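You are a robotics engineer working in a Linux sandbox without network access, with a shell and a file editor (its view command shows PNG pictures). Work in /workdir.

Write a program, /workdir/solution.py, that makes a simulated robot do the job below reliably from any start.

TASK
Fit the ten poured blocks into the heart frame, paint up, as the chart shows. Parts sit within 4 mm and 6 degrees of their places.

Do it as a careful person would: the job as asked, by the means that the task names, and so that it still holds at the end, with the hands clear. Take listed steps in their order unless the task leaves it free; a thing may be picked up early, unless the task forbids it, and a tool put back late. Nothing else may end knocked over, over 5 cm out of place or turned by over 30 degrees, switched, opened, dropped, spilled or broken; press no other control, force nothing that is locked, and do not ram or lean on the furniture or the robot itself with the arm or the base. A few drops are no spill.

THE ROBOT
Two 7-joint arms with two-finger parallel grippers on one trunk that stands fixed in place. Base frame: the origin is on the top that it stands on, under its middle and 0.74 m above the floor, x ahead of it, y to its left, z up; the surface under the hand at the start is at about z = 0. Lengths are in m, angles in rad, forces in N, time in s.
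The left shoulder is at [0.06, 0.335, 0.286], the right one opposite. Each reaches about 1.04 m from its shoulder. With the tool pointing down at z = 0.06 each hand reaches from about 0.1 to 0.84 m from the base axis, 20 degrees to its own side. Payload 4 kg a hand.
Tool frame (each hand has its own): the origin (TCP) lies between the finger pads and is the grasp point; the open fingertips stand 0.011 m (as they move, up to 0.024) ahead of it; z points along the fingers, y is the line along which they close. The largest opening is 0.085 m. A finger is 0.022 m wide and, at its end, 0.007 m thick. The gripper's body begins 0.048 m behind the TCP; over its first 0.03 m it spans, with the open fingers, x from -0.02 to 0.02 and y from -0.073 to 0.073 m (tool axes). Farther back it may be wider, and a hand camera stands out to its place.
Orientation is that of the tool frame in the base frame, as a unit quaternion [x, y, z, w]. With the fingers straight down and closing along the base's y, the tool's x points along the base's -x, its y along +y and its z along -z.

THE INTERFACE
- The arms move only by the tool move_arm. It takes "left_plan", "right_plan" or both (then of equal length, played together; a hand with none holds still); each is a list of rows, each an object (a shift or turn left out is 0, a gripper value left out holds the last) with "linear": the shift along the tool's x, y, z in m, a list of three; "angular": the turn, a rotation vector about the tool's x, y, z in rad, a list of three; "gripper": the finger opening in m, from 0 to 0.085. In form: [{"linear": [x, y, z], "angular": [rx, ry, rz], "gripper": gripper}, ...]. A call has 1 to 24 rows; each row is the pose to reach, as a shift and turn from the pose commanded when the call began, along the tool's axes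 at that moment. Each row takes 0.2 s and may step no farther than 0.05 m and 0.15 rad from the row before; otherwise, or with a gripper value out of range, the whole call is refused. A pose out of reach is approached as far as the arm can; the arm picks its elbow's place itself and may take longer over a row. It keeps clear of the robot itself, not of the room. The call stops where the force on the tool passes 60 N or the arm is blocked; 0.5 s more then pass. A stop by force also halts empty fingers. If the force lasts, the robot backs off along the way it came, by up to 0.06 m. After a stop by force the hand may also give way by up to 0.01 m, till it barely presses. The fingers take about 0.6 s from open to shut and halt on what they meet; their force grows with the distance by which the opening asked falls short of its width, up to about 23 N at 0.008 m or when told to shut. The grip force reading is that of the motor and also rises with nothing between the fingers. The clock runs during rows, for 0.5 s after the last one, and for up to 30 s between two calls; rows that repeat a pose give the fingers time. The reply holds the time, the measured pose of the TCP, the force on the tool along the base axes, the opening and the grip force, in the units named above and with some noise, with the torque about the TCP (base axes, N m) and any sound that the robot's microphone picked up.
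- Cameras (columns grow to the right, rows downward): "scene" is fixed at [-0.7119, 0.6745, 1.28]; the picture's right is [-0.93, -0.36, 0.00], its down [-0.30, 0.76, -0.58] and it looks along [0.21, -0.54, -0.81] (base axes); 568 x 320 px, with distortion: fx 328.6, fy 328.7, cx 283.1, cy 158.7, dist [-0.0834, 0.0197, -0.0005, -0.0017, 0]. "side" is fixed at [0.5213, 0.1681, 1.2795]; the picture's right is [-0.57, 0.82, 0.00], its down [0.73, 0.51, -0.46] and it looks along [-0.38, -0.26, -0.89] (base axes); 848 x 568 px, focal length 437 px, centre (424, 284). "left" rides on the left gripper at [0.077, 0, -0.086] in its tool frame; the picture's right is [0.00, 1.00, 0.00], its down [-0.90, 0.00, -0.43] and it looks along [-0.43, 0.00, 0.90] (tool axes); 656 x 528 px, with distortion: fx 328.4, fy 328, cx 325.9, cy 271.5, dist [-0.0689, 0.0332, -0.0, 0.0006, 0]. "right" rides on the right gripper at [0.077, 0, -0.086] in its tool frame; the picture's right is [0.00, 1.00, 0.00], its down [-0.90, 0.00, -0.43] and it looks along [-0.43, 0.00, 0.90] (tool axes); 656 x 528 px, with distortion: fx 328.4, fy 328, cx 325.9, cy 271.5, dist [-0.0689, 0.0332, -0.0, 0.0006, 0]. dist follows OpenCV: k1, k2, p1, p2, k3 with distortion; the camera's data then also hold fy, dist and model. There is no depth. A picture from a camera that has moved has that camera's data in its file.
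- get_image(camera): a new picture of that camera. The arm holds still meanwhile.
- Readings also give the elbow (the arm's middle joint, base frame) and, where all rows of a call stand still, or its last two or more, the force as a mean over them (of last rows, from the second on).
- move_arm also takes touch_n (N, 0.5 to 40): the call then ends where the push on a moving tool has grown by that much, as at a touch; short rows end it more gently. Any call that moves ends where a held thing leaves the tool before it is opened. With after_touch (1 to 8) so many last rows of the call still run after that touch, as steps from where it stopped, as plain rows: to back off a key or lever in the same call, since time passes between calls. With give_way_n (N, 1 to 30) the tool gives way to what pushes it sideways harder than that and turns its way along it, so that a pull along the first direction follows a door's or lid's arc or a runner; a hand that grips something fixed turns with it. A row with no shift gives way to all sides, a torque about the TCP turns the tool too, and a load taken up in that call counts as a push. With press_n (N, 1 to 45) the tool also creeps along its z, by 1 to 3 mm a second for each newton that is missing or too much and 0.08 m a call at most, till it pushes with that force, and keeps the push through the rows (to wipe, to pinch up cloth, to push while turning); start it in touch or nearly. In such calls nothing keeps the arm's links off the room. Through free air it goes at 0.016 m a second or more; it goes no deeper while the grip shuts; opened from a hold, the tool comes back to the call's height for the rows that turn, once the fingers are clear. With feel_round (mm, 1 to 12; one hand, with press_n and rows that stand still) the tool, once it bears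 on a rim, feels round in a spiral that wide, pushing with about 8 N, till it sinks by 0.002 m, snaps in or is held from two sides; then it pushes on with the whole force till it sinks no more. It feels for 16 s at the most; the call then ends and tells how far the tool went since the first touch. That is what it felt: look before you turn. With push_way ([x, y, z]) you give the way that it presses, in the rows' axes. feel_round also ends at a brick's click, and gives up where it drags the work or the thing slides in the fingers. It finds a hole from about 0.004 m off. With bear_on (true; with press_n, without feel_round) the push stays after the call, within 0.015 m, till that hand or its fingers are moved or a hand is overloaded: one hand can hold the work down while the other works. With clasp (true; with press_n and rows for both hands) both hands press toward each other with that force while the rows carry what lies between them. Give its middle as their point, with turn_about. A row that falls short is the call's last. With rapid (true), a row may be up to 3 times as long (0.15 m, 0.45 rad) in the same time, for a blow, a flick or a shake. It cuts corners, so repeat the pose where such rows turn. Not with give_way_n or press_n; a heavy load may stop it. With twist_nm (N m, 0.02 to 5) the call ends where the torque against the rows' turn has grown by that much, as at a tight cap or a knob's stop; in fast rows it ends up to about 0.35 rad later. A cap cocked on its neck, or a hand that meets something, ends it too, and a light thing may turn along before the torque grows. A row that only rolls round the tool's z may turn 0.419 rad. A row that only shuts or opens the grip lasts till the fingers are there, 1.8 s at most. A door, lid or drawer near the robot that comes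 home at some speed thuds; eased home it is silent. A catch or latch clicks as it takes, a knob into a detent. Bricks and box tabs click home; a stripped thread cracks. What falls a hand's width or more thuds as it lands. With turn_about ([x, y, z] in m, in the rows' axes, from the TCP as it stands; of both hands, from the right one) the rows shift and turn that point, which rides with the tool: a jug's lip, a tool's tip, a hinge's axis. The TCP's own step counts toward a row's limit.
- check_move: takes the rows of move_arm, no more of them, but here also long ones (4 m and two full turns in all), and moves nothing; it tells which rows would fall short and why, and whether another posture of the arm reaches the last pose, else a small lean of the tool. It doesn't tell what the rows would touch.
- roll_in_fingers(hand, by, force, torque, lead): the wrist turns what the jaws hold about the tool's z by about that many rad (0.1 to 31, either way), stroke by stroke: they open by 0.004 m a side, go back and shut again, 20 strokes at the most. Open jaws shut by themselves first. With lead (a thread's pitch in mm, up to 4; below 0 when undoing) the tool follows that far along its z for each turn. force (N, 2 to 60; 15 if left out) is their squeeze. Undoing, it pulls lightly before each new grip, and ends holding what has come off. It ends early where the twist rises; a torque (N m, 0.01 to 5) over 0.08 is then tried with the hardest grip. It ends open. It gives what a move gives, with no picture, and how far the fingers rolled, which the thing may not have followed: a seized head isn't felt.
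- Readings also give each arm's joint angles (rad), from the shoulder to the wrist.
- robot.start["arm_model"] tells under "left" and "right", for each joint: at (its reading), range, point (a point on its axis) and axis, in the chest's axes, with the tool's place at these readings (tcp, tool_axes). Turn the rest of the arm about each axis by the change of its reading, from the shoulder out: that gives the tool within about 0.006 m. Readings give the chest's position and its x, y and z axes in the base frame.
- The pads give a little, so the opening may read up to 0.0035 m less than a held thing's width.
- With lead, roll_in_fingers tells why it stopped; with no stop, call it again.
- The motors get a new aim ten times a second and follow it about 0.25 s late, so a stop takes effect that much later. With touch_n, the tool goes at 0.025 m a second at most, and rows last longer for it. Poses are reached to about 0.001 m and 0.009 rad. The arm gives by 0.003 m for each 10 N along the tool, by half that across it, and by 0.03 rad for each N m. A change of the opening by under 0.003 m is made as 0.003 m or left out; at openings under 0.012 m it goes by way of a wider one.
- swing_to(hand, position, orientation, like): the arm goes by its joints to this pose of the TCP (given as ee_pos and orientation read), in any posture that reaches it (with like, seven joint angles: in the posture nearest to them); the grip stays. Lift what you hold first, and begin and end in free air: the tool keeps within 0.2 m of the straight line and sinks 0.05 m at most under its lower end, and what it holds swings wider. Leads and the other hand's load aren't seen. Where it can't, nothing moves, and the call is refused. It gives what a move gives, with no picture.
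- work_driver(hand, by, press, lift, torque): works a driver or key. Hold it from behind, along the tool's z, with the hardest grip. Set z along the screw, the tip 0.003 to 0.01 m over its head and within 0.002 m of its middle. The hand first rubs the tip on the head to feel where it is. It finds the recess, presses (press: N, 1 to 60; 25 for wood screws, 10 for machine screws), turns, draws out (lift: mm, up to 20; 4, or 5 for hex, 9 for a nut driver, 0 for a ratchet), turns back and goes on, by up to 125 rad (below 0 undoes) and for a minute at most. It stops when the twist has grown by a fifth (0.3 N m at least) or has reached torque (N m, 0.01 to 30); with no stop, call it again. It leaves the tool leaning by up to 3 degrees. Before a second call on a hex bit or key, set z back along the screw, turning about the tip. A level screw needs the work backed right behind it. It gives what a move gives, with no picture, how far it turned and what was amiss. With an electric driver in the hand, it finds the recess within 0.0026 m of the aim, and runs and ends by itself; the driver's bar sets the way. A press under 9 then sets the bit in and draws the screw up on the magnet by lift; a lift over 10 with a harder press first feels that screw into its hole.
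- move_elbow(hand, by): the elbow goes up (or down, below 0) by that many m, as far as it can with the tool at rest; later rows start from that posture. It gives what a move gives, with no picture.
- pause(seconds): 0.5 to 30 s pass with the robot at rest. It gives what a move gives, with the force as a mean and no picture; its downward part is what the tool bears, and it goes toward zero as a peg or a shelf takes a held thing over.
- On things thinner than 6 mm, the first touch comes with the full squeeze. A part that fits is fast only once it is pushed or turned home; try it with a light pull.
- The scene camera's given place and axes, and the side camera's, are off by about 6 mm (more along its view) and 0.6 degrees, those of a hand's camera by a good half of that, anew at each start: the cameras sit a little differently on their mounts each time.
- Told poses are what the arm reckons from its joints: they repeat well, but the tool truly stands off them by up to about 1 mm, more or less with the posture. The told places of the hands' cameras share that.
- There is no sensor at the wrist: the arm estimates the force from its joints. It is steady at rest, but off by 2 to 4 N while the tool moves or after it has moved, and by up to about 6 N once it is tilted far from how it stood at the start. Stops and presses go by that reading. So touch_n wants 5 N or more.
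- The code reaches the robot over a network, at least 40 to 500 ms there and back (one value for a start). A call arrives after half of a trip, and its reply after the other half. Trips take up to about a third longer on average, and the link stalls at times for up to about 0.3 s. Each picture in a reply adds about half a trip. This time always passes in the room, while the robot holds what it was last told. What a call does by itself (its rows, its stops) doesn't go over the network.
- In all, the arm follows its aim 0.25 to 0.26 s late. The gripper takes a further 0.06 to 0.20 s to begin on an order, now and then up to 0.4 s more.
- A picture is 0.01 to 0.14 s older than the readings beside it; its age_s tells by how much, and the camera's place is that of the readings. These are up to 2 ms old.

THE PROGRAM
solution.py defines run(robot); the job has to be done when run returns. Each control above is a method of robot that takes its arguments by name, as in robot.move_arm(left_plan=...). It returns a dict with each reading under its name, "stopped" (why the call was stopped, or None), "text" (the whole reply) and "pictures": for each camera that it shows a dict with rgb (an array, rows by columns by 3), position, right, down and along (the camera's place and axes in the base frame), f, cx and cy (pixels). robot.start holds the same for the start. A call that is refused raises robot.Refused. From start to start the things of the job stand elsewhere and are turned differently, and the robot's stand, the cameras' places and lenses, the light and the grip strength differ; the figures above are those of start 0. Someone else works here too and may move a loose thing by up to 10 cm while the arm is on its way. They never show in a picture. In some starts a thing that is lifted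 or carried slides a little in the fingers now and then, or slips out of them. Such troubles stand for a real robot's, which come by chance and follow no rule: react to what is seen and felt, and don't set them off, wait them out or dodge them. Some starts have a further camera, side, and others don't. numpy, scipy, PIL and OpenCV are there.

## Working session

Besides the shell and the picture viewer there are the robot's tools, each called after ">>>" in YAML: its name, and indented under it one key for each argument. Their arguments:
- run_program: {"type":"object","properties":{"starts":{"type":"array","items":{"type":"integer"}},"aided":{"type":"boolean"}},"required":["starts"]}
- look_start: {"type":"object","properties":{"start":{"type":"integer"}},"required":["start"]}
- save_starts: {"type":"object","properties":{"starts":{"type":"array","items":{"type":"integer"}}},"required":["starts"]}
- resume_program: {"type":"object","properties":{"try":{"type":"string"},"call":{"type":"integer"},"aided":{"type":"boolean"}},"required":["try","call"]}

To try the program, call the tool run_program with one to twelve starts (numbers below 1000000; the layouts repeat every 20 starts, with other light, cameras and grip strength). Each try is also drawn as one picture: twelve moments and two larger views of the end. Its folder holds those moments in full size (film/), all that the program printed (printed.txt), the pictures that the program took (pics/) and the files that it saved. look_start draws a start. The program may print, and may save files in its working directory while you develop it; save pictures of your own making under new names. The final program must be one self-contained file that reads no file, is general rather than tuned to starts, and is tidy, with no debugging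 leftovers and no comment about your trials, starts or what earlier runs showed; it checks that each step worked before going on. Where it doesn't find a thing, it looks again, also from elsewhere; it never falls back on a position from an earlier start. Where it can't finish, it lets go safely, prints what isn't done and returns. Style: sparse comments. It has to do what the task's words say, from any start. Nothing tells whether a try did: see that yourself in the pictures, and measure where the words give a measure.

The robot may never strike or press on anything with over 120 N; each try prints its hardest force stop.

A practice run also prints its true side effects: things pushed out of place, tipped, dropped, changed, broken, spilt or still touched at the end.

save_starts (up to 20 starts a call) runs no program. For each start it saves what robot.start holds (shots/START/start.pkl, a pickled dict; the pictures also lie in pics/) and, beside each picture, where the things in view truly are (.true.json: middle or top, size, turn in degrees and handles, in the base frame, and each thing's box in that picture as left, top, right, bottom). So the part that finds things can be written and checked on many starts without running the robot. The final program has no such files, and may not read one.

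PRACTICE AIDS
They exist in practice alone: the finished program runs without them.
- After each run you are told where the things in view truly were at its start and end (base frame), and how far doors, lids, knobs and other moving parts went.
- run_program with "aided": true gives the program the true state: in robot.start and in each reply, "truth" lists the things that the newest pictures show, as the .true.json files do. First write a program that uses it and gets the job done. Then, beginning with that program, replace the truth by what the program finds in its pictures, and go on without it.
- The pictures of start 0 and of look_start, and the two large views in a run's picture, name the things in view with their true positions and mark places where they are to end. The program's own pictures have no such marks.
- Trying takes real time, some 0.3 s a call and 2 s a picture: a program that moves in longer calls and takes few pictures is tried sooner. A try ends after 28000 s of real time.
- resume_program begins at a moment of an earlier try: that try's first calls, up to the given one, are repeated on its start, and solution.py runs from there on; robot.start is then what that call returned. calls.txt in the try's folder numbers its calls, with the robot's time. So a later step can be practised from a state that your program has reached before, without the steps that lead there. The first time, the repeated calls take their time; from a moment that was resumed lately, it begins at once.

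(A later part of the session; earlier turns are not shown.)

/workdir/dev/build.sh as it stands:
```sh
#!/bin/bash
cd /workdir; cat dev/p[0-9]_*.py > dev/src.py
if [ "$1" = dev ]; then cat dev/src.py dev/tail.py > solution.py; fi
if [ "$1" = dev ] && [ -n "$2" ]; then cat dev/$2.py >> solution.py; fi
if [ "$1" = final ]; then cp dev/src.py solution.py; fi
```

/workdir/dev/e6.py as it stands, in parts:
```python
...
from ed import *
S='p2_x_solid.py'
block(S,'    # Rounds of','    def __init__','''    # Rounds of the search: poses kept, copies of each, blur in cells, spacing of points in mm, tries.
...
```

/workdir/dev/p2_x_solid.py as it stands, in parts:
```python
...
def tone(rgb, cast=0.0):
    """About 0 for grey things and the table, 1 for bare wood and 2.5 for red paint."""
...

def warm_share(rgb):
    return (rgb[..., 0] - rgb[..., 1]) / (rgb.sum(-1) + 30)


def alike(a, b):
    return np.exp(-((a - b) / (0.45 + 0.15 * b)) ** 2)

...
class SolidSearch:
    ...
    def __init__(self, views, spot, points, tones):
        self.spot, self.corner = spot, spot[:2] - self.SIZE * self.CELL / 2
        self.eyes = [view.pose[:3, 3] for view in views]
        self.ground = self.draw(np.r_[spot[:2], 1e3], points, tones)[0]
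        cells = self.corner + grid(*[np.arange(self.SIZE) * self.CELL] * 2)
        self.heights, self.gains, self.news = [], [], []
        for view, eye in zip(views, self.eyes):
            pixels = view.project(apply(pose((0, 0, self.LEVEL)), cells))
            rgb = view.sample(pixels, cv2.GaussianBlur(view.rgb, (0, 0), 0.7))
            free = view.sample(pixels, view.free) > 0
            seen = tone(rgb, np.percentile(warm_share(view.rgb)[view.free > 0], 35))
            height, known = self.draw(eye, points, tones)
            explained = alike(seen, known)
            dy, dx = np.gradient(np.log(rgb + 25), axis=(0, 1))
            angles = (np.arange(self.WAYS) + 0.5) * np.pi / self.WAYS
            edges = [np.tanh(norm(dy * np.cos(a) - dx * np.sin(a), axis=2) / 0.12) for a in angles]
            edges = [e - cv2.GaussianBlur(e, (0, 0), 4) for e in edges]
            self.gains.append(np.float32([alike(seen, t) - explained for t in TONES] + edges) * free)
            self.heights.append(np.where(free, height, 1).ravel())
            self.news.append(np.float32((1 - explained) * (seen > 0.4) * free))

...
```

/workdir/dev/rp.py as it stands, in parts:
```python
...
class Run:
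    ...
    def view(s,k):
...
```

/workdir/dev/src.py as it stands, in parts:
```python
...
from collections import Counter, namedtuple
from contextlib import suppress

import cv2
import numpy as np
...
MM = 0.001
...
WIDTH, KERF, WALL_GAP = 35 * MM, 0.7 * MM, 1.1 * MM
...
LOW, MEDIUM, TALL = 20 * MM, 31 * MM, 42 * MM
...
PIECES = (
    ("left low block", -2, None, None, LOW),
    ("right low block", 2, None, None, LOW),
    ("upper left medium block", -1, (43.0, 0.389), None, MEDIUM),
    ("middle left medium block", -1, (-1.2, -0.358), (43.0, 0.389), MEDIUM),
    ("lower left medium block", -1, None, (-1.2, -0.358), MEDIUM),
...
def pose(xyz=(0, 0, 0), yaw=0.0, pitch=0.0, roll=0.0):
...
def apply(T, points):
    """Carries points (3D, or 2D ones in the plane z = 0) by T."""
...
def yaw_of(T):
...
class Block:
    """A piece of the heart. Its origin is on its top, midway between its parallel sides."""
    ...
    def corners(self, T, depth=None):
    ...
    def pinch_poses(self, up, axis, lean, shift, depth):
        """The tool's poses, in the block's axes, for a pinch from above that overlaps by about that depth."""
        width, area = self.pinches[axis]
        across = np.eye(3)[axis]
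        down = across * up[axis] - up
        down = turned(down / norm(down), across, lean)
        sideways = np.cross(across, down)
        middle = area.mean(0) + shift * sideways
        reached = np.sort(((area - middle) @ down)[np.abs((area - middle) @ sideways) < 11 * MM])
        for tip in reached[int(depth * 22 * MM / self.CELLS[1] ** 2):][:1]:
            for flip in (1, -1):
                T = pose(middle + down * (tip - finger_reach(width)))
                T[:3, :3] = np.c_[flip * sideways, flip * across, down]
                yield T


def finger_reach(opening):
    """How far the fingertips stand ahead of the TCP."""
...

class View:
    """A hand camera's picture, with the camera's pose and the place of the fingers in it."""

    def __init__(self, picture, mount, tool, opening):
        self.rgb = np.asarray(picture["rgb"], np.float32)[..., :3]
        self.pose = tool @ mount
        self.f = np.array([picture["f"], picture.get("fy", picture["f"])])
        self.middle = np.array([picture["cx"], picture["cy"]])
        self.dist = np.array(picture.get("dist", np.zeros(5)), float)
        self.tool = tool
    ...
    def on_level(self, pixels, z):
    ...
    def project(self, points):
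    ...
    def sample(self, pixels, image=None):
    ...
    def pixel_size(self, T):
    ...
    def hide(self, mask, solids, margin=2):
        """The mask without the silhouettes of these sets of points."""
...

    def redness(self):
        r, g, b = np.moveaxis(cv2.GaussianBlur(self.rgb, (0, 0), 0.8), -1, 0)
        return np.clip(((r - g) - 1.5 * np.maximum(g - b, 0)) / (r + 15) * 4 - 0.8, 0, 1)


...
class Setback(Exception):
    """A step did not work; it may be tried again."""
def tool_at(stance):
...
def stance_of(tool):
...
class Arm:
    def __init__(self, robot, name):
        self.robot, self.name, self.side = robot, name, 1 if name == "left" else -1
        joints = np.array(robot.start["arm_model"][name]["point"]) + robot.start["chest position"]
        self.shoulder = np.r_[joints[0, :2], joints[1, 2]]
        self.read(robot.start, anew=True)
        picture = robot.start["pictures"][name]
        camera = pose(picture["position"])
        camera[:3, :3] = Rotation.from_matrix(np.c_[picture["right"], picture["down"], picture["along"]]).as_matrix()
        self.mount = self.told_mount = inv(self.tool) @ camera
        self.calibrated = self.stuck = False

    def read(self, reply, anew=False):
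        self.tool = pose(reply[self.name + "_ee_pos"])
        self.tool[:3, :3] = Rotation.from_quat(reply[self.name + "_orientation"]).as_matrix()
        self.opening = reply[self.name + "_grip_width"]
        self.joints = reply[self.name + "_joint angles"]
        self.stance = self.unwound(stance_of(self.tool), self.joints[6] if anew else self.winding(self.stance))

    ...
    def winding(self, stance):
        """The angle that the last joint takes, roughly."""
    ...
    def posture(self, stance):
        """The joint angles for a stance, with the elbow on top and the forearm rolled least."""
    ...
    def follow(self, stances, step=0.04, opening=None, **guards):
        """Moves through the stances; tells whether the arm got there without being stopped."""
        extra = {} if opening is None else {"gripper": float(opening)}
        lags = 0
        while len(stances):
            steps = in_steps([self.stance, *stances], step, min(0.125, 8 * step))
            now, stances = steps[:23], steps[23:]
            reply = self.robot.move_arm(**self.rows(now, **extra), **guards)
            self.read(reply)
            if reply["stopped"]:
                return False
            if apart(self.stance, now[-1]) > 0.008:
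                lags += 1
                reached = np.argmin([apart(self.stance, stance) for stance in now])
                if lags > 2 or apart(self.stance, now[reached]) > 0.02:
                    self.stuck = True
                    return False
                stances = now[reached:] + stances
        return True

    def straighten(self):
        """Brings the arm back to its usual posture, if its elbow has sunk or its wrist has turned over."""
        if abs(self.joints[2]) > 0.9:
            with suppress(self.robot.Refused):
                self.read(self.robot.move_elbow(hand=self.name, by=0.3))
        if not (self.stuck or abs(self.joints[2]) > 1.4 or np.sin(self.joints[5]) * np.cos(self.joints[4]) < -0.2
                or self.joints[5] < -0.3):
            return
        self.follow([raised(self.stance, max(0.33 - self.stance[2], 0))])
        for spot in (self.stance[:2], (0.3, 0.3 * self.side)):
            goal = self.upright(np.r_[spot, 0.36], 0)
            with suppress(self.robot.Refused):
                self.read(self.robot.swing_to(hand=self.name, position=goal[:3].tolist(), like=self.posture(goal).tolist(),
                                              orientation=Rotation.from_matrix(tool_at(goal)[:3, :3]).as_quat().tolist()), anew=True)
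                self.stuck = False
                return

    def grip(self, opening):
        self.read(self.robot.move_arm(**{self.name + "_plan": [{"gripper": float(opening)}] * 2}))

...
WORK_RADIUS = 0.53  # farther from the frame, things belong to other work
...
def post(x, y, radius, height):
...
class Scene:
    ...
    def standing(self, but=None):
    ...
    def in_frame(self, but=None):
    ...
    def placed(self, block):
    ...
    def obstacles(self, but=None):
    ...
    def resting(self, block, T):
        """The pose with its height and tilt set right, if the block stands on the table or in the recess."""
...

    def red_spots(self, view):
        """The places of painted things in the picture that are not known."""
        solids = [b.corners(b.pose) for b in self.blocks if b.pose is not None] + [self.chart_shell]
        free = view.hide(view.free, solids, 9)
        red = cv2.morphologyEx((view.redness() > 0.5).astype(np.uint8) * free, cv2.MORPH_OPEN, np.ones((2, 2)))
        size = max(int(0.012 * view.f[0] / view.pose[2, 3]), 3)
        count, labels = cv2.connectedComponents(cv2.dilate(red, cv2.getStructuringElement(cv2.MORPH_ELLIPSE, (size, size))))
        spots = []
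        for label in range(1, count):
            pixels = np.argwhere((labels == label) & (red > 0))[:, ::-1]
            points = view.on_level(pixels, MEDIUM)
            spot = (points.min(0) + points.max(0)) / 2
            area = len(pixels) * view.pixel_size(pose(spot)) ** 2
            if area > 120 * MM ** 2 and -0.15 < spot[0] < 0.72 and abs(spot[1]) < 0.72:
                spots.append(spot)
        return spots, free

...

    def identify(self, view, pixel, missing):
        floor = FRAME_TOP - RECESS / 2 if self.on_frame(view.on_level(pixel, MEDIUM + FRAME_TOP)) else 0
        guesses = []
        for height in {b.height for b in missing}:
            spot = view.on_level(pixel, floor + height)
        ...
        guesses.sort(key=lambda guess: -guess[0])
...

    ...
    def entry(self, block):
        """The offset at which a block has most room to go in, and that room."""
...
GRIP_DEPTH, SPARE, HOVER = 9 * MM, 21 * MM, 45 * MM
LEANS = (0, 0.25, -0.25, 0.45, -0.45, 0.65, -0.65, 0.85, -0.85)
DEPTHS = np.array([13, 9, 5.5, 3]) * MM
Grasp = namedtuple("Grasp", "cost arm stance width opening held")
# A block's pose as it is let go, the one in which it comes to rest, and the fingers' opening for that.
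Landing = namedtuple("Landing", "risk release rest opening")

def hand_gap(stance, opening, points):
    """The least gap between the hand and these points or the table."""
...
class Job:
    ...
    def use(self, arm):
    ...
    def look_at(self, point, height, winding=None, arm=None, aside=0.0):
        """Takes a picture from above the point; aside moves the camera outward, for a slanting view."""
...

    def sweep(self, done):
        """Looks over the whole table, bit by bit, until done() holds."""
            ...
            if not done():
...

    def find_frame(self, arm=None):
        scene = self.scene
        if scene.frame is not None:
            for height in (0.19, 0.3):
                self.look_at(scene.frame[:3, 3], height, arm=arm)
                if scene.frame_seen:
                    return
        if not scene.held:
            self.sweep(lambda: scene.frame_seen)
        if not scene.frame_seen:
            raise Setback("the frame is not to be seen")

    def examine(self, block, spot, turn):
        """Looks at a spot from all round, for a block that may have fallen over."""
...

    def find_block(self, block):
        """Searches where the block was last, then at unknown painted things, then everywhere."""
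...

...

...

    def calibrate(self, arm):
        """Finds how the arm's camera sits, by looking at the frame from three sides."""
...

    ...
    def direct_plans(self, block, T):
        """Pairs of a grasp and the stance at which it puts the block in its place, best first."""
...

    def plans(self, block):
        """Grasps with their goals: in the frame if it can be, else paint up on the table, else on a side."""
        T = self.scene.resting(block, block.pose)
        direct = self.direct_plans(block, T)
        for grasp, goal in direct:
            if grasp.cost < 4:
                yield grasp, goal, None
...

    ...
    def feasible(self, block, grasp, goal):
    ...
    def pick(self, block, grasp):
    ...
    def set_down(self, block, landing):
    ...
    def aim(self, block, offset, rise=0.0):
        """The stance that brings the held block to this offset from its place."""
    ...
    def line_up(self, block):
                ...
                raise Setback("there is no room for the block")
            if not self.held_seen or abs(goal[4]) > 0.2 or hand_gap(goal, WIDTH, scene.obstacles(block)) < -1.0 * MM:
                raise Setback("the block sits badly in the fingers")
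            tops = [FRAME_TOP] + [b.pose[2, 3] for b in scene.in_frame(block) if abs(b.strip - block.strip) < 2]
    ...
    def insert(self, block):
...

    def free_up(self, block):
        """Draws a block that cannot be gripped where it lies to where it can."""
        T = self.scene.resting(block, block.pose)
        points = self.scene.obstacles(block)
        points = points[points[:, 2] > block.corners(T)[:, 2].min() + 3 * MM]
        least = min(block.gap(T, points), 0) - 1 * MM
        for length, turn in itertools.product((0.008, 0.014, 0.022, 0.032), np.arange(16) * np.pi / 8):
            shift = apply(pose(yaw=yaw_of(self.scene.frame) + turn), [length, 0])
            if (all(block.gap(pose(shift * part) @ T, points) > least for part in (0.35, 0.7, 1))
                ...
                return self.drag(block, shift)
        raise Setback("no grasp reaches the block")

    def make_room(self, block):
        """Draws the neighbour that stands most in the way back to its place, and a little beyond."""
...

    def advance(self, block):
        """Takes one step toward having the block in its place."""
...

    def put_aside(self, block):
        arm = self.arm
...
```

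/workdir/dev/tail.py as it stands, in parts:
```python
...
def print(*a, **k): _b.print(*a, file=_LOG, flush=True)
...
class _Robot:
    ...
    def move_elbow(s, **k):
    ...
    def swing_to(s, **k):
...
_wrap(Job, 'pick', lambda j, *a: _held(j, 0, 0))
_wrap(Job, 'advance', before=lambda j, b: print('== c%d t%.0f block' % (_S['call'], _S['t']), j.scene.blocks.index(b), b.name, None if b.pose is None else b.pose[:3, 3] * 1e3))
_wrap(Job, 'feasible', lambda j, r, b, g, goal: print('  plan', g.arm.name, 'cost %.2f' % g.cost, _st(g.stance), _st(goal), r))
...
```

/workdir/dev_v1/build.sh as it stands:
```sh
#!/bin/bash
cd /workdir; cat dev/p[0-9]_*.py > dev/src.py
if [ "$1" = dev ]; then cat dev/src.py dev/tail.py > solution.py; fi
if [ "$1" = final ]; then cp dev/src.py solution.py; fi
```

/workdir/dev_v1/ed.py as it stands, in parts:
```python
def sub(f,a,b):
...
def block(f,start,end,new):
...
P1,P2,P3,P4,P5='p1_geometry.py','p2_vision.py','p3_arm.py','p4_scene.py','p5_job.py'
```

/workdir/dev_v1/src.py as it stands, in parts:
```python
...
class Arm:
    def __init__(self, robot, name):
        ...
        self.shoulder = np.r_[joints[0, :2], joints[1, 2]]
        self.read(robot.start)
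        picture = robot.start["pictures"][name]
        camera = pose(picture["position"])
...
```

View /workdir/v/a.png

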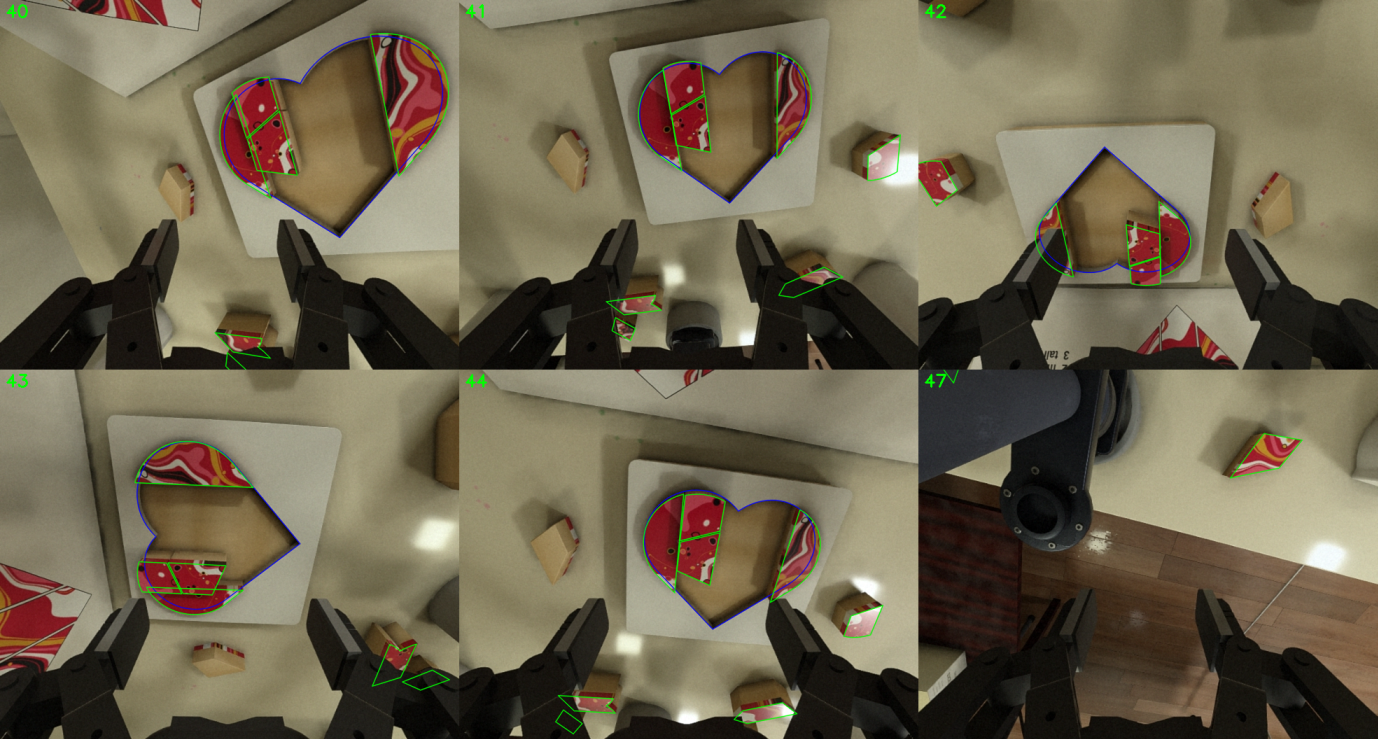

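```bash
cd /workdir; python3 - <<'E'
import sys; sys.path.insert(0,'dev')
from ed import *
# (a)
sub(P1,'''        reached = np.sort(((area - middle) @ down)[np.abs((area - middle) @ sideways) < 11 * MM])
        for tip in reached[int(depth * 22 * MM / self.CELLS[1] ** 2):][:1]:
''','''        covered = (area - middle)[np.abs((area - middle) @ sideways) < 11 * MM]
        breadth = np.ptp(covered @ sideways) + self.CELLS[1]
        for tip in np.sort(covered @ down)[int(depth * breadth / self.CELLS[1] ** 2):][:1]:
''')
sub(P5,'''            if not self.held_seen or abs(goal[4]) > 0.2 or hand_gap(goal, WIDTH, scene.obstacles(block)) < -1.0 * MM:
''','''            gap = min(hand_gap(stance, WIDTH, scene.obstacles(block)) for stance in (goal, self.aim(block, (0, 0))))
            if not self.held_seen or abs(goal[4]) > 0.2 or gap < -0.3 * MM:
''')
# (b)
sub(P3,"        self.read(robot.start, anew=True)\n","        self.read(robot.start)\n")
sub(P3,"    def read(self, reply, anew=False):\n",'''    def read(self, reply, near=None):
        """Takes in a reply; the yaw is unwound like that of a near stance, or else by the last joint."""
''')
sub(P3,"self.joints[6] if anew else self.winding(self.stance))","self.joints[6] if near is None else self.winding(near))")
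sub(P3,"            self.read(reply)\n","            self.read(reply, now[len(now) // 2])\n")
sub(P3,"self.read(self.robot.move_elbow(hand=self.name, by=0.3))","self.read(self.robot.move_elbow(hand=self.name, by=0.3), self.stance)")
block(P3,"            with suppress(self.robot.Refused):\n                self.read(self.robot.swing_to","                self.stuck = False",'''            turn = Rotation.from_matrix(tool_at(goal)[:3, :3]).as_quat()
            with suppress(self.robot.Refused):
                self.read(self.robot.swing_to(hand=self.name, position=goal[:3].tolist(), orientation=turn.tolist(),
                                              like=self.posture(goal).tolist()))
''')
sub(P3,'''[{"gripper": float(opening)}] * 2}))''','''[{"gripper": float(opening)}] * 2}), self.stance)''')
# (c)
sub(P5,'''    def plans(self, block):
''','''    def plans(self, block, aside=False):
''')
sub(P5,"        direct = self.direct_plans(block, T)\n        for grasp, goal in direct:\n            if","        direct = [] if aside else self.direct_plans(block, T)\n        for grasp, goal in direct:\n            if")
sub(P5,'''        """Draws a block that cannot be gripped where it lies to where it can."""
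        T = self.scene.resting(block, block.pose)
        points = self.scene.obstacles(block)
''','''        """Draws a block that cannot be gripped to where it can be, or takes away what hems it in."""
        scene = self.scene
        T = scene.resting(block, block.pose)
        points = scene.obstacles(block)
''')
sub(P5,"yaw_of(self.scene.frame) + turn","yaw_of(scene.frame) + turn")
sub(P5,'''        raise Setback("no grasp reaches the block")
''','''        axis = 0 if abs(T[2, 0]) < 0.75 else 2
        stance = stance_of(T @ next(block.pinch_poses(T[2, :3], axis, 0, 0, GRIP_DEPTH)))
        gaps = {b: hand_gap(stance, block.pinches[axis][0] + SPARE, apply(b.pose, b.shell))
                for b in scene.standing(block) if b not in freeing}
        if min(gaps.values(), default=1) > 2 * MM:
            raise Setback("no grasp reaches the block")
        self.advance(min(gaps, key=gaps.get), (*freeing, block))
''')
sub(P5,"    def free_up(self, block):","    def free_up(self, block, freeing):")
block(P5,"    def advance(self, block):","    def put_aside(",'''    def advance(self, block, freeing=()):
        """Takes one step toward having the block in its place, or out of the way of the ones it hems in."""
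        scene = self.scene
        if block.pose is None:
            return self.find_block(block)
        if not freeing and all(scene.placed(b) for b in scene.in_frame(block)) and scene.entry(block)[1] < 0.35 * MM:
            return self.make_room(block)
        for grasp, goal, landing in self.plans(block, bool(freeing)):
            self.use(grasp.arm)
            if not grasp.arm.calibrated:
                return self.calibrate(grasp.arm)
            if self.feasible(block, grasp, goal):
                self.pick(block, grasp)
                return self.set_down(block, landing) if landing else self.insert(block)
        self.free_up(block, freeing)

''')
sub('tail.py',"before=lambda j, b: print('== c%d","before=lambda j, b, *f: print('== c%d")
# (d)
block(P4,"    def red_spots(self, view):","    def identify(",'''    def unknown_spots(self, view, bare=False):
        """The places of the painted things in the picture that are not known; with bare, of the wooden ones."""
        solids = [b.corners(b.pose) for b in self.blocks if b.pose is not None] + [self.chart_shell]
        if bare:
            solids.append(apply(self.frame, self.FRAME_SHELL))
            found = tone(cv2.GaussianBlur(view.rgb, (0, 0), 1.5), view.cast()) > 0.6
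        else:
            found = view.redness() > 0.5
        found = cv2.morphologyEx(found * view.hide(view.free, solids, 9), cv2.MORPH_OPEN, np.ones((2 + 5 * bare,) * 2))
        size = max(int(0.012 * view.f[0] / view.pose[2, 3]), 3)
        count, labels = cv2.connectedComponents(cv2.dilate(found, cv2.getStructuringElement(cv2.MORPH_ELLIPSE, (size, size))))
        spots = []
        for label in range(1, count):
            pixels = np.argwhere((labels == label) & (found > 0))[:, ::-1]
            points = view.on_level(pixels, MEDIUM)
            spot = (points.min(0) + points.max(0)) / 2
            area = len(pixels) * (view.pixel_size(pose(spot)) / MM) ** 2
            if (600 < area < 7000 if bare else area > 120) and -0.045 < spot[0] < 0.72 and abs(spot[1]) < 0.72:
                spots.append(spot)
        return spots

    def find_blocks(self, view):
        for spot in self.unknown_spots(view):
            missing = [b for b in self.blocks if b.pose is None]
            if missing:
                self.identify(view, view.project(spot), missing)
        missing = [b for b in self.blocks if b.pose is None]
        spots = self.unknown_spots(view) if missing else []
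        if any(b.last_seen is not None for b in missing):
            spots += [s for s in self.unknown_spots(view, True) if all(norm(s - spot) > 0.05 for spot in spots)]
        unseen = [s for s in self.strangers if not view.sample(view.project(post(*s[:2], 0.02, s[2])[None]), view.free).all()]
        known = [b.pose[:3, 3] for b in self.standing()] + spots
        self.strangers = spots + [s for s in unseen if missing and all(norm((s - k)[:2]) > 0.04 for k in known)]

''')
sub('p2_x_solid.py','''def warm_share(rgb):
    return (rgb[..., 0] - rgb[..., 1]) / (rgb.sum(-1) + 30)


''','')
sub('p2_x_solid.py',"tone(rgb, np.percentile(warm_share(view.rgb)[view.free > 0], 35))","tone(rgb, view.cast())")
sub(P2,'''class View:
''','''def warm_share(rgb):
    return (rgb[..., 0] - rgb[..., 1]) / (rgb.sum(-1) + 30)


class View:
''')
sub(P2,'''    def redness(self):
''','''    def cast(self):
        return np.percentile(warm_share(self.rgb)[self.free > 0], 35)

    def redness(self):
''')
block(P5,"    def find_block(self, block):","    def calibrate(",'''    def searches(self, block):
        """The steps of a search: where the block was last, then at unknown things, then everywhere."""
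        scene = self.scene
        last = self.arm.stance[:3] if block.last_seen is None else block.last_seen

        def unknown(radius):
            spots = [s for s in scene.strangers if norm(s - last) < radius and norm(s - scene.frame[:3, 3]) < WORK_RADIUS]
            return sorted(spots, key=lambda spot: norm(spot - last))

        if block.last_seen is not None:
            yield partial(self.look_at, last, 0.2)
            yield partial(self.examine, block, (unknown(0.22) + [last])[0], 1)
        yield from (partial(self.look_at, spot, 0.17) for spot in unknown(2)[:6])
        yield from (partial(self.look_at, spot, 0.3, 0.0) for spot in LOOKOUTS)
        for spot in [last] * (block.last_seen is not None) + unknown(2)[:4]:
            yield partial(self.examine, block, spot, -1)

    def find_block(self, block):
        for search in self.searches(block):
            with suppress(Setback):
                search()
            if block.pose is not None:
                return
        raise Setback("the block is nowhere to be seen")

''')
block(P5,"    def sweep(self, done):","    def examine(",'''    def find_frame(self, arm=None):
        """Looks where the frame was last, and then, with an empty hand, over the whole table."""
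        scene = self.scene
        looks = [] if scene.frame is None else [(scene.frame[:3, 3], height, None, arm) for height in (0.19, 0.3)]
        for look in looks + ([] if scene.held else [(spot, 0.3, 0.0) for spot in LOOKOUTS]):
            self.look_at(*look)
            if scene.frame_seen:
                return
        raise Setback("the frame is not to be seen")

''')
sub(P5,"DEPTHS = np.array([13, 9, 5.5, 3]) * MM\n","""DEPTHS = np.array([13, 9, 5.5, 3]) * MM
LOOKOUTS = np.array([(0.33, -0.12), (0.33, 0.15), (0.42, 0.42), (0.14, 0.6), (0.14, 0.08), (0.14, -0.08), (0.42, -0.42),
                     (0.14, -0.6)])
""")
sub(P1,"from contextlib import suppress\n","from contextlib import suppress\nfrom functools import partial\n")
E
dev/build.sh; cat > /tmp/t.py <<'E'
import sys,pickle,time; sys.path.insert(0,'/workdir/dev')
from rp import *
for p in PIECES:
    b=Block(*p); print(b.name, [round(1e3*(T[2,3]-finger_reach(WIDTH)),2) for T in b.pinch_poses(np.array([0,0,1.]),0,0,0,.009)][0], end='; ')
print()
from collections import Counter
for name in ('12/5','12/4','12/10','12/13','9/8','9/15'):
    r=Run(name); c=Counter(); n=0
    for k in range(10,len(r.rec),2):
        S=r.scene(k); v=r.view(k); n+=1
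        for s in S.unknown_spots(v,True):
            if norm(s-S.frame[:3,3])<WORK_RADIUS: c[(round(s[0]*20)/20,round(s[1]*20)/20, tuple(i for i,b in enumerate(S.blocks) if b.pose is None))]+=1
    print(name,n,dict(c))
E
python3 /tmp/t.py
```

```text
left low block -9.25; right low block -9.25; upper left medium block -9.25; middle left medium block -9.25; lower left medium block -9.25; upper right medium block -9.25; middle right medium block -9.25; lower right medium block -9.25; upper tall block -9.25; lower tall block -9.25; 
12/5 73 {(0.45, -0.05, (7,)): 1, (0.35, 0.1, (4, 7)): 2, (0.0, 0.2, (4, 7)): 1, (0.3, 0.1, (4, 7)): 1, (0.05, 0.0, (4, 7)): 1, (0.05, -0.15, (4, 7)): 1, (0.0, -0.2, (4, 7)): 1, (0.35, 0.1, (4,)): 18, (0.35, 0.15, (4,)): 18}
12/4 62 {(0.15, -0.1, ()): 1, (0.45, 0.05, (5,)): 1, (0.45, 0.0, (5,)): 1, (0.15, 0.1, (5,)): 1, (0.4, -0.15, (5,)): 2, (0.25, -0.4, (5,)): 1, (0.4, -0.2, (5,)): 1, (0.45, 0.0, ()): 2, (0.1, -0.2, (7,)): 1, (0.25, -0.5, ()): 1, (0.35, -0.2, (5,)): 1, (0.2, 0.1, (6,)): 1}
12/10 78 {(0.5, -0.2, ()): 6, (0.5, -0.15, (2,)): 2, (0.15, -0.2, (2,)): 1, (0.25, 0.1, (2,)): 1, (0.2, 0.0, (2,)): 1, (0.45, 0.0, (2,)): 3, (0.25, -0.15, ()): 1, (0.2, -0.15, ()): 2, (0.05, -0.05, (4,)): 1, (0.0, -0.25, ()): 1, (0.5, -0.2, (4,)): 1, (0.45, -0.4, (4,)): 3, (0.45, -0.45, (4,)): 2, (0.4, -0.5, (4,)): 2, (0.45, -0.5, (4,)): 1, (0.5, -0.15, (6,)): 1, (0.5, -0.15, ()): 3, (0.2, -0.2, ()): 1, (0.1, -0.25, ()): 1, (0.2, -0.3, ()): 1, (0.2, -0.25, (8,)): 3, (0.25, -0.2, (8,)): 1, (0.05, -0.2, (8,)): 1, (0.5, -0.2, (8,)): 1}
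12/13 47 {(-0.05, -0.4, ()): 1, (0.4, -0.65, ()): 1, (0.45, -0.65, ()): 1}
9/8 59 {(0.0, 0.15, (1,)): 1, (0.35, -0.6, ()): 1, (0.3, -0.35, (9,)): 1, (0.3, 0.15, (5,)): 2, (0.0, 0.05, (2,)): 1, (0.35, -0.35, (2,)): 1, (0.1, -0.05, (7,)): 1, (0.25, 0.15, (5,)): 20}
9/15 44 {(0.4, 0.1, (1,)): 1, (0.5, -0.05, (1,)): 1, (0.4, 0.25, ()): 1, (-0.05, -0.1, ()): 1, (0.5, -0.1, ()): 1, (0.5, -0.05, ()): 1, (0.1, -0.05, ()): 1, (0.4, 0.1, (7,)): 17}
```

```bash
cd /workdir; dev/build.sh dev
```

```text
(no output)
```

>>> run_program:
  starts: [4,5,7,10,13,14,16,17]

```text
start 4: the program ran to its end; ended at 459 s after 270 calls; force stops 0; side effects: none; picture: runs/013_start4/film.png
truly, at the start (base frame, m): heart frame middle [0.332, 0.003, 0.015], turned -94.0 degrees; low poured block middle [0.366, -0.19, 0.01], turned 172.0 degrees; medium poured block middle [0.33, 0.338, 0.016], turned -119.0 degrees; medium poured block middle [0.563, -0.27, 0.016], turned -160.0 degrees; medium poured block middle [0.299, 0.195, 0.016], turned 90.0 degrees; tall poured block middle [0.428, -0.373, 0.021], turned -64.0 degrees; tall poured block middle [0.094, -0.088, 0.021], turned -107.0 degrees; medium poured block middle [0.12, -0.177, 0.016], turned 117.0 degrees; medium poured block middle [0.098, 0.184, 0.016], turned -27.0 degrees; medium poured block middle [0.435, -0.268, 0.016], turned -155.0 degrees; low poured block middle [0.422, 0.278, 0.01], turned 174.0 degrees; heart chart middle [0.586, -0.008, 0.133], turned -90.0 degrees
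truly, at the end (base frame, m): heart frame middle [0.332, 0.003, 0.015], turned -94.0 degrees; low poured block middle [0.362, 0.073, 0.03], turned -94.0 degrees; medium poured block middle [0.306, 0.041, 0.036], turned -94.0 degrees; medium poured block middle [0.356, 0.038, 0.036], turned -94.0 degrees; medium poured block middle [0.393, 0.036, 0.036], turned -94.0 degrees; tall poured block middle [0.298, 0.006, 0.041], turned -94.0 degrees; tall poured block middle [0.369, 0.0, 0.041], turned -94.0 degrees; medium poured block middle [0.299, -0.032, 0.036], turned -94.0 degrees; medium poured block middle [0.345, -0.035, 0.036], turned -93.0 degrees; medium poured block middle [0.385, -0.038, 0.036], turned -94.0 degrees; low poured block middle [0.352, -0.071, 0.03], turned -94.0 degrees; heart chart middle [0.586, -0.008, 0.133], turned -90.0 degrees
upper right medium block: the move was cut short
lower right medium block: the move was cut short
All ten blocks are in their places.
robot time 459 real 609 cpu 32 pics 87

start 5: the program ran to its end; ended at 544 s after 288 calls; force stops 0; side effects: none; picture: runs/013_start5/film.png
truly, at the start (base frame, m): heart frame middle [0.343, -0.065, 0.015], turned -87.0 degrees; low poured block middle [0.308, -0.355, 0.01], turned -138.0 degrees; medium poured block middle [0.403, 0.33, 0.016], turned -69.0 degrees; medium poured block middle [0.41, -0.302, 0.016], turned 47.0 degrees; medium poured block middle [0.219, 0.11, 0.016], turned -152.0 degrees; tall poured block middle [0.119, -0.179, 0.021], turned -153.0 degrees; tall poured block middle [0.097, 0.087, 0.021], turned -174.0 degrees; medium poured block middle [0.002, -0.179, 0.016], turned -108.0 degrees; medium poured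 block middle [0.019, 0.127, 0.016], turned 130.0 degrees; medium poured block middle [0.302, -0.253, 0.016], turned 101.0 degrees; low poured block middle [0.405, 0.198, 0.01], turned 165.0 degrees; heart chart middle [0.578, -0.038, 0.133], turned -89.0 degrees
truly, at the end (base frame, m): heart frame middle [0.343, -0.065, 0.015], turned -87.0 degrees; low poured block middle [0.365, 0.008, 0.03], turned -87.0 degrees; medium poured block middle [0.313, -0.03, 0.036], turned -87.0 degrees; medium poured block middle [0.363, -0.027, 0.036], turned -87.0 degrees; medium poured block middle [0.401, -0.026, 0.036], turned -87.0 degrees; tall poured block middle [0.31, -0.066, 0.041], turned -87.0 degrees; tall poured block middle [0.381, -0.063, 0.041], turned -88.0 degrees; medium poured block middle [0.315, -0.103, 0.036], turned -87.0 degrees; medium poured block middle [0.361, -0.101, 0.036], turned -87.0 degrees; medium poured block middle [0.401, -0.099, 0.036], turned -87.0 degrees; low poured block middle [0.371, -0.136, 0.03], turned -87.0 degrees; heart chart middle [0.578, -0.038, 0.133], turned -89.0 degrees; steel stopper middle [0.361, -0.606, 0.04], turned -90.0 degrees; yellow collar middle [0.218, -0.61, 0.006], turned -90.0 degrees; purple collar middle [0.283, -0.605, 0.006], turned -90.0 degrees; steel stopper middle [0.361, -0.664, 0.04], turned -90.0 degrees
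All ten blocks are in their places.
robot time 544 real 711 cpu 38 pics 78

start 7: the program ran to its end; ended at 468 s after 244 calls; force stops 0; side effects: none; picture: runs/013_start7/film.png
truly, at the start (base frame, m): heart frame middle [0.41, -0.207, 0.015], turned -92.0 degrees; low poured block middle [0.392, -0.446, 0.01], turned 19.0 degrees; medium poured block middle [0.27, 0.014, 0.016], turned -18.0 degrees; medium poured block middle [0.534, -0.551, 0.016], turned 78.0 degrees; medium poured block middle [0.265, 0.187, 0.016], turned -53.0 degrees; tall poured block middle [0.213, -0.439, 0.021], turned 153.0 degrees; tall poured block middle [0.234, -0.137, 0.021], turned -161.0 degrees; medium poured block middle [0.169, -0.296, 0.016], turned -166.0 degrees; medium poured block middle [0.509, 0.147, 0.016], turned 158.0 degrees; medium poured block middle [0.29, -0.379, 0.016], turned -12.0 degrees; low poured block middle [0.453, 0.004, 0.01], turned 169.0 degrees; heart chart middle [0.628, -0.234, 0.133], turned -90.0 degrees
truly, at the end (base frame, m): heart frame middle [0.41, -0.207, 0.015], turned -92.0 degrees; low poured block middle [0.439, -0.136, 0.03], turned -93.0 degrees; medium poured block middle [0.383, -0.17, 0.036], turned -93.0 degrees; medium poured block middle [0.434, -0.171, 0.036], turned -93.0 degrees; medium poured block middle [0.471, -0.173, 0.036], turned -93.0 degrees; tall poured block middle [0.377, -0.206, 0.041], turned -92.0 degrees; tall poured block middle [0.448, -0.209, 0.041], turned -92.0 degrees; medium poured block middle [0.379, -0.243, 0.036], turned -92.0 degrees; medium poured block middle [0.425, -0.245, 0.036], turned -91.0 degrees; medium poured block middle [0.465, -0.247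, 0.036], turned -92.0 degrees; low poured block middle [0.433, -0.281, 0.03], turned -92.0 degrees; heart chart middle [0.628, -0.234, 0.133], turned -90.0 degrees
All ten blocks are in their places.
robot time 467 real 616 cpu 30 pics 78

start 10: the program ran to its end; ended at 406 s after 257 calls; force stops 0; side effects: none; picture: runs/013_start10/film.png
truly, at the start (base frame, m): heart frame middle [0.387, -0.201, 0.015], turned -87.0 degrees; low poured block middle [0.397, -0.378, 0.01], turned -105.0 degrees; medium poured block middle [0.216, 0.053, 0.016], turned 127.0 degrees; medium poured block middle [0.47, -0.464, 0.016], turned -83.0 degrees; medium poured block middle [0.368, 0.039, 0.016], turned -174.0 degrees; tall poured block middle [0.145, -0.504, 0.021], turned 24.0 degrees; tall poured block middle [0.19, -0.239, 0.021], turned -11.0 degrees; medium poured block middle [0.317, -0.504, 0.016], turned 46.0 degrees; medium poured block middle [0.231, -0.059, 0.016], turned 164.0 degrees; medium poured block middle [0.276, -0.409, 0.016], turned 47.0 degrees; low poured block middle [0.444, 0.012, 0.01], turned -177.0 degrees; heart chart middle [0.63, -0.209, 0.133], turned -91.0 degrees
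truly, at the end (base frame, m): heart frame middle [0.387, -0.201, 0.015], turned -87.0 degrees; low poured block middle [0.409, -0.127, 0.03], turned -87.0 degrees; medium poured block middle [0.357, -0.166, 0.036], turned -87.0 degrees; medium poured block middle [0.407, -0.163, 0.036], turned -87.0 degrees; medium poured block middle [0.445, -0.161, 0.036], turned -87.0 degrees; tall poured block middle [0.354, -0.203, 0.041], turned -87.0 degrees; tall poured block middle [0.425, -0.199, 0.041], turned -87.0 degrees; medium poured block middle [0.36, -0.24, 0.036], turned -87.0 degrees; medium poured block middle [0.406, -0.238, 0.036], turned -86.0 degrees; medium poured block middle [0.446, -0.234, 0.036], turned -87.0 degrees; low poured block middle [0.417, -0.272, 0.03], turned -86.0 degrees; heart chart middle [0.63, -0.209, 0.133], turned -91.0 degrees
upper tall block: the block has been moved
All ten blocks are in their places.
robot time 406 real 576 cpu 26 pics 83

start 13: the program ran to its end; ended at 422 s after 253 calls; force stops 0; side effects: none; picture: runs/013_start13/film.png
truly, at the start (base frame, m): heart frame middle [0.383, -0.136, 0.015], turned 5.0 degrees; low poured block middle [0.552, -0.423, 0.01], turned -86.0 degrees; medium poured block middle [0.215, 0.184, 0.016], turned -40.0 degrees; medium poured block middle [0.283, -0.376, 0.016], turned 92.0 degrees; medium poured block middle [0.304, 0.084, 0.016], turned 86.0 degrees; tall poured block middle [0.184, -0.362, 0.021], turned 32.0 degrees; tall poured block middle [0.204, -0.117, 0.021], turned -179.0 degrees; medium poured block middle [0.103, -0.133, 0.016], turned -41.0 degrees; medium poured block middle [0.551, 0.145, 0.016], turned -82.0 degrees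; medium poured block middle [0.297, -0.295, 0.016], turned -138.0 degrees; low poured block middle [0.462, 0.094, 0.01], turned -15.0 degrees; heart chart middle [0.627, -0.113, 0.133], turned -91.0 degrees
truly, at the end (base frame, m): heart frame middle [0.383, -0.136, 0.015], turned 5.0 degrees; low poured block middle [0.308, -0.117, 0.03], turned 6.0 degrees; medium poured block middle [0.349, -0.167, 0.036], turned 6.0 degrees; medium poured block middle [0.344, -0.117, 0.036], turned 5.0 degrees; medium poured block middle [0.34, -0.08, 0.036], turned 5.0 degrees; tall poured block middle [0.386, -0.17, 0.041], turned 5.0 degrees; tall poured block middle [0.379, -0.098, 0.041], turned 5.0 degrees; medium poured block middle [0.422, -0.161, 0.036], turned 5.0 degrees; medium poured block middle [0.418, -0.116, 0.036], turned 6.0 degrees; medium poured block middle [0.413, -0.076, 0.036], turned 6.0 degrees; low poured block middle [0.452, -0.103, 0.03], turned 6.0 degrees; heart chart middle [0.627, -0.113, 0.133], turned -91.0 degrees
All ten blocks are in their places.
robot time 422 real 604 cpu 25 pics 84

start 14: the program ran to its end; ended at 405 s after 219 calls; force stops 0; side effects: none; picture: runs/013_start14/film.png
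truly, at the start (base frame, m): heart frame middle [0.268, -0.148, 0.015], turned -88.0 degrees; low poured block middle [0.346, -0.492, 0.01], turned 76.0 degrees; medium poured block middle [0.153, 0.148, 0.016], turned -153.0 degrees; medium poured block middle [0.493, -0.406, 0.016], turned 155.0 degrees; medium poured block middle [0.189, 0.008, 0.016], turned -78.0 degrees; tall poured block middle [0.282, -0.388, 0.021], turned 122.0 degrees; tall poured block middle [0.283, 0.078, 0.021], turned -99.0 degrees; medium poured block middle [0.029, -0.2, 0.016], turned -76.0 degrees; medium poured block middle [0.384, 0.234, 0.016], turned -33.0 degrees; medium poured block middle [0.392, -0.414, 0.016], turned -90.0 degrees; low poured block middle [0.435, 0.14, 0.01], turned 77.0 degrees; heart chart middle [0.511, -0.133, 0.133], turned -90.0 degrees
truly, at the end (base frame, m): heart frame middle [0.268, -0.148, 0.015], turned -88.0 degrees; low poured block middle [0.291, -0.074, 0.03], turned -88.0 degrees; medium poured block middle [0.238, -0.112, 0.036], turned -87.0 degrees; medium poured block middle [0.289, -0.11, 0.036], turned -87.0 degrees; medium poured block middle [0.326, -0.109, 0.036], turned -87.0 degrees; tall poured block middle [0.234, -0.15, 0.041], turned -88.0 degrees; tall poured block middle [0.306, -0.146, 0.041], turned -88.0 degrees; medium poured block middle [0.24, -0.186, 0.036], turned -88.0 degrees; medium poured block middle [0.287, -0.184, 0.036], turned -87.0 degrees; medium poured block middle [0.327, -0.182, 0.036], turned -88.0 degrees; low poured block middle [0.297, -0.219, 0.03], turned -87.0 degrees; heart chart middle [0.511, -0.133, 0.133], turned -90.0 degrees
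All ten blocks are in their places.
robot time 405 real 567 cpu 26 pics 73

start 16: the program ran to its end; ended at 670 s after 457 calls; force stops 0; side effects: none; picture: runs/013_start16/film.png
truly, at the start (base frame, m): heart frame middle [0.354, -0.175, 0.015], turned -83.0 degrees; low poured block middle [0.379, -0.511, 0.01], turned -65.0 degrees; medium poured block middle [0.234, 0.167, 0.016], turned -108.0 degrees; medium poured block middle [0.222, -0.516, 0.016], turned 112.0 degrees; medium poured block middle [0.298, 0.001, 0.016], turned 79.0 degrees; tall poured block middle [0.196, -0.367, 0.021], turned 140.0 degrees; tall poured block middle [0.112, 0.038, 0.021], turned -141.0 degrees; medium poured block middle [0.175, -0.137, 0.016], turned -137.0 degrees; medium poured block middle [0.358, 0.138, 0.016], turned -126.0 degrees; medium poured block middle [0.297, -0.424, 0.016], turned -101.0 degrees; low poured block middle [0.502, 0.137, 0.01], turned -97.0 degrees; heart chart middle [0.582, -0.15, 0.133], turned -90.0 degrees
truly, at the end (base frame, m): heart frame middle [0.354, -0.175, 0.015], turned -83.0 degrees; low poured block middle [0.371, -0.1, 0.03], turned -83.0 degrees; medium poured block middle [0.321, -0.142, 0.036], turned -83.0 degrees; medium poured block middle [0.372, -0.136, 0.036], turned -83.0 degrees; medium poured block middle [0.409, -0.132, 0.036], turned -83.0 degrees; tall poured block middle [0.323, -0.18, 0.041], turned -83.0 degrees; tall poured block middle [0.392, -0.17, 0.041], turned -84.0 degrees; medium poured block middle [0.329, -0.216, 0.036], turned -83.0 degrees; medium poured block middle [0.375, -0.21, 0.036], turned -83.0 degrees; medium poured block middle [0.414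, -0.205, 0.036], turned -83.0 degrees; low poured block middle [0.388, -0.244, 0.03], turned -83.0 degrees; heart chart middle [0.582, -0.15, 0.133], turned -90.0 degrees
lower tall block: the block does not go in
lower tall block: the block does not go in
lower tall block: the block does not go in
lower tall block: the block does not go in
lower tall block: the block does not go in
lower tall block: the block does not go in
All ten blocks are in their places.
robot time 670 real 887 cpu 46 pics 158

start 17: the program ran to its end; ended at 432 s after 230 calls; force stops 0; side effects: none; picture: runs/013_start17/film.png
truly, at the start (base frame, m): heart frame middle [0.308, -0.201, 0.015], turned 4.0 degrees; low poured block middle [0.472, -0.462, 0.01], turned 13.0 degrees; medium poured block middle [0.34, 0.108, 0.016], turned -151.0 degrees; medium poured block middle [0.302, -0.374, 0.016], turned 71.0 degrees; medium poured block middle [0.472, -0.032, 0.016], turned 60.0 degrees; tall poured block middle [0.363, -0.52, 0.021], turned 88.0 degrees; tall poured block middle [0.257, 0.044, 0.021], turned 9.0 degrees; medium poured block middle [0.254, -0.599, 0.016], turned -56.0 degrees; medium poured block middle [0.195, 0.192, 0.016], turned -52.0 degrees; medium poured block middle [0.197, -0.434, 0.016], turned 74.0 degrees; low poured block middle [0.566, 0.087, 0.01], turned -49.0 degrees; heart chart middle [0.623, -0.236, 0.133], turned -91.0 degrees
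truly, at the end (base frame, m): heart frame middle [0.308, -0.201, 0.015], turned 4.0 degrees; low poured block middle [0.235, -0.18, 0.03], turned 3.0 degrees; medium poured block middle [0.273, -0.232, 0.036], turned 3.0 degrees; medium poured block middle [0.27, -0.181, 0.036], turned 3.0 degrees; medium poured block middle [0.268, -0.144, 0.036], turned 3.0 degrees; tall poured block middle [0.31, -0.235, 0.041], turned 4.0 degrees; tall poured block middle [0.306, -0.163, 0.041], turned 4.0 degrees; medium poured block middle [0.348, -0.229, 0.036], turned 4.0 degrees; medium poured block middle [0.345, -0.183, 0.036], turned 5.0 degrees; medium poured block middle [0.341, -0.143, 0.036], turned 4.0 degrees; low poured block middle [0.379, -0.171, 0.03], turned 4.0 degrees; heart chart middle [0.623, -0.236, 0.133], turned -91.0 degrees
upper right medium block: the block is not where it was
All ten blocks are in their places.
robot time 432 real 565 cpu 26 pics 79
```

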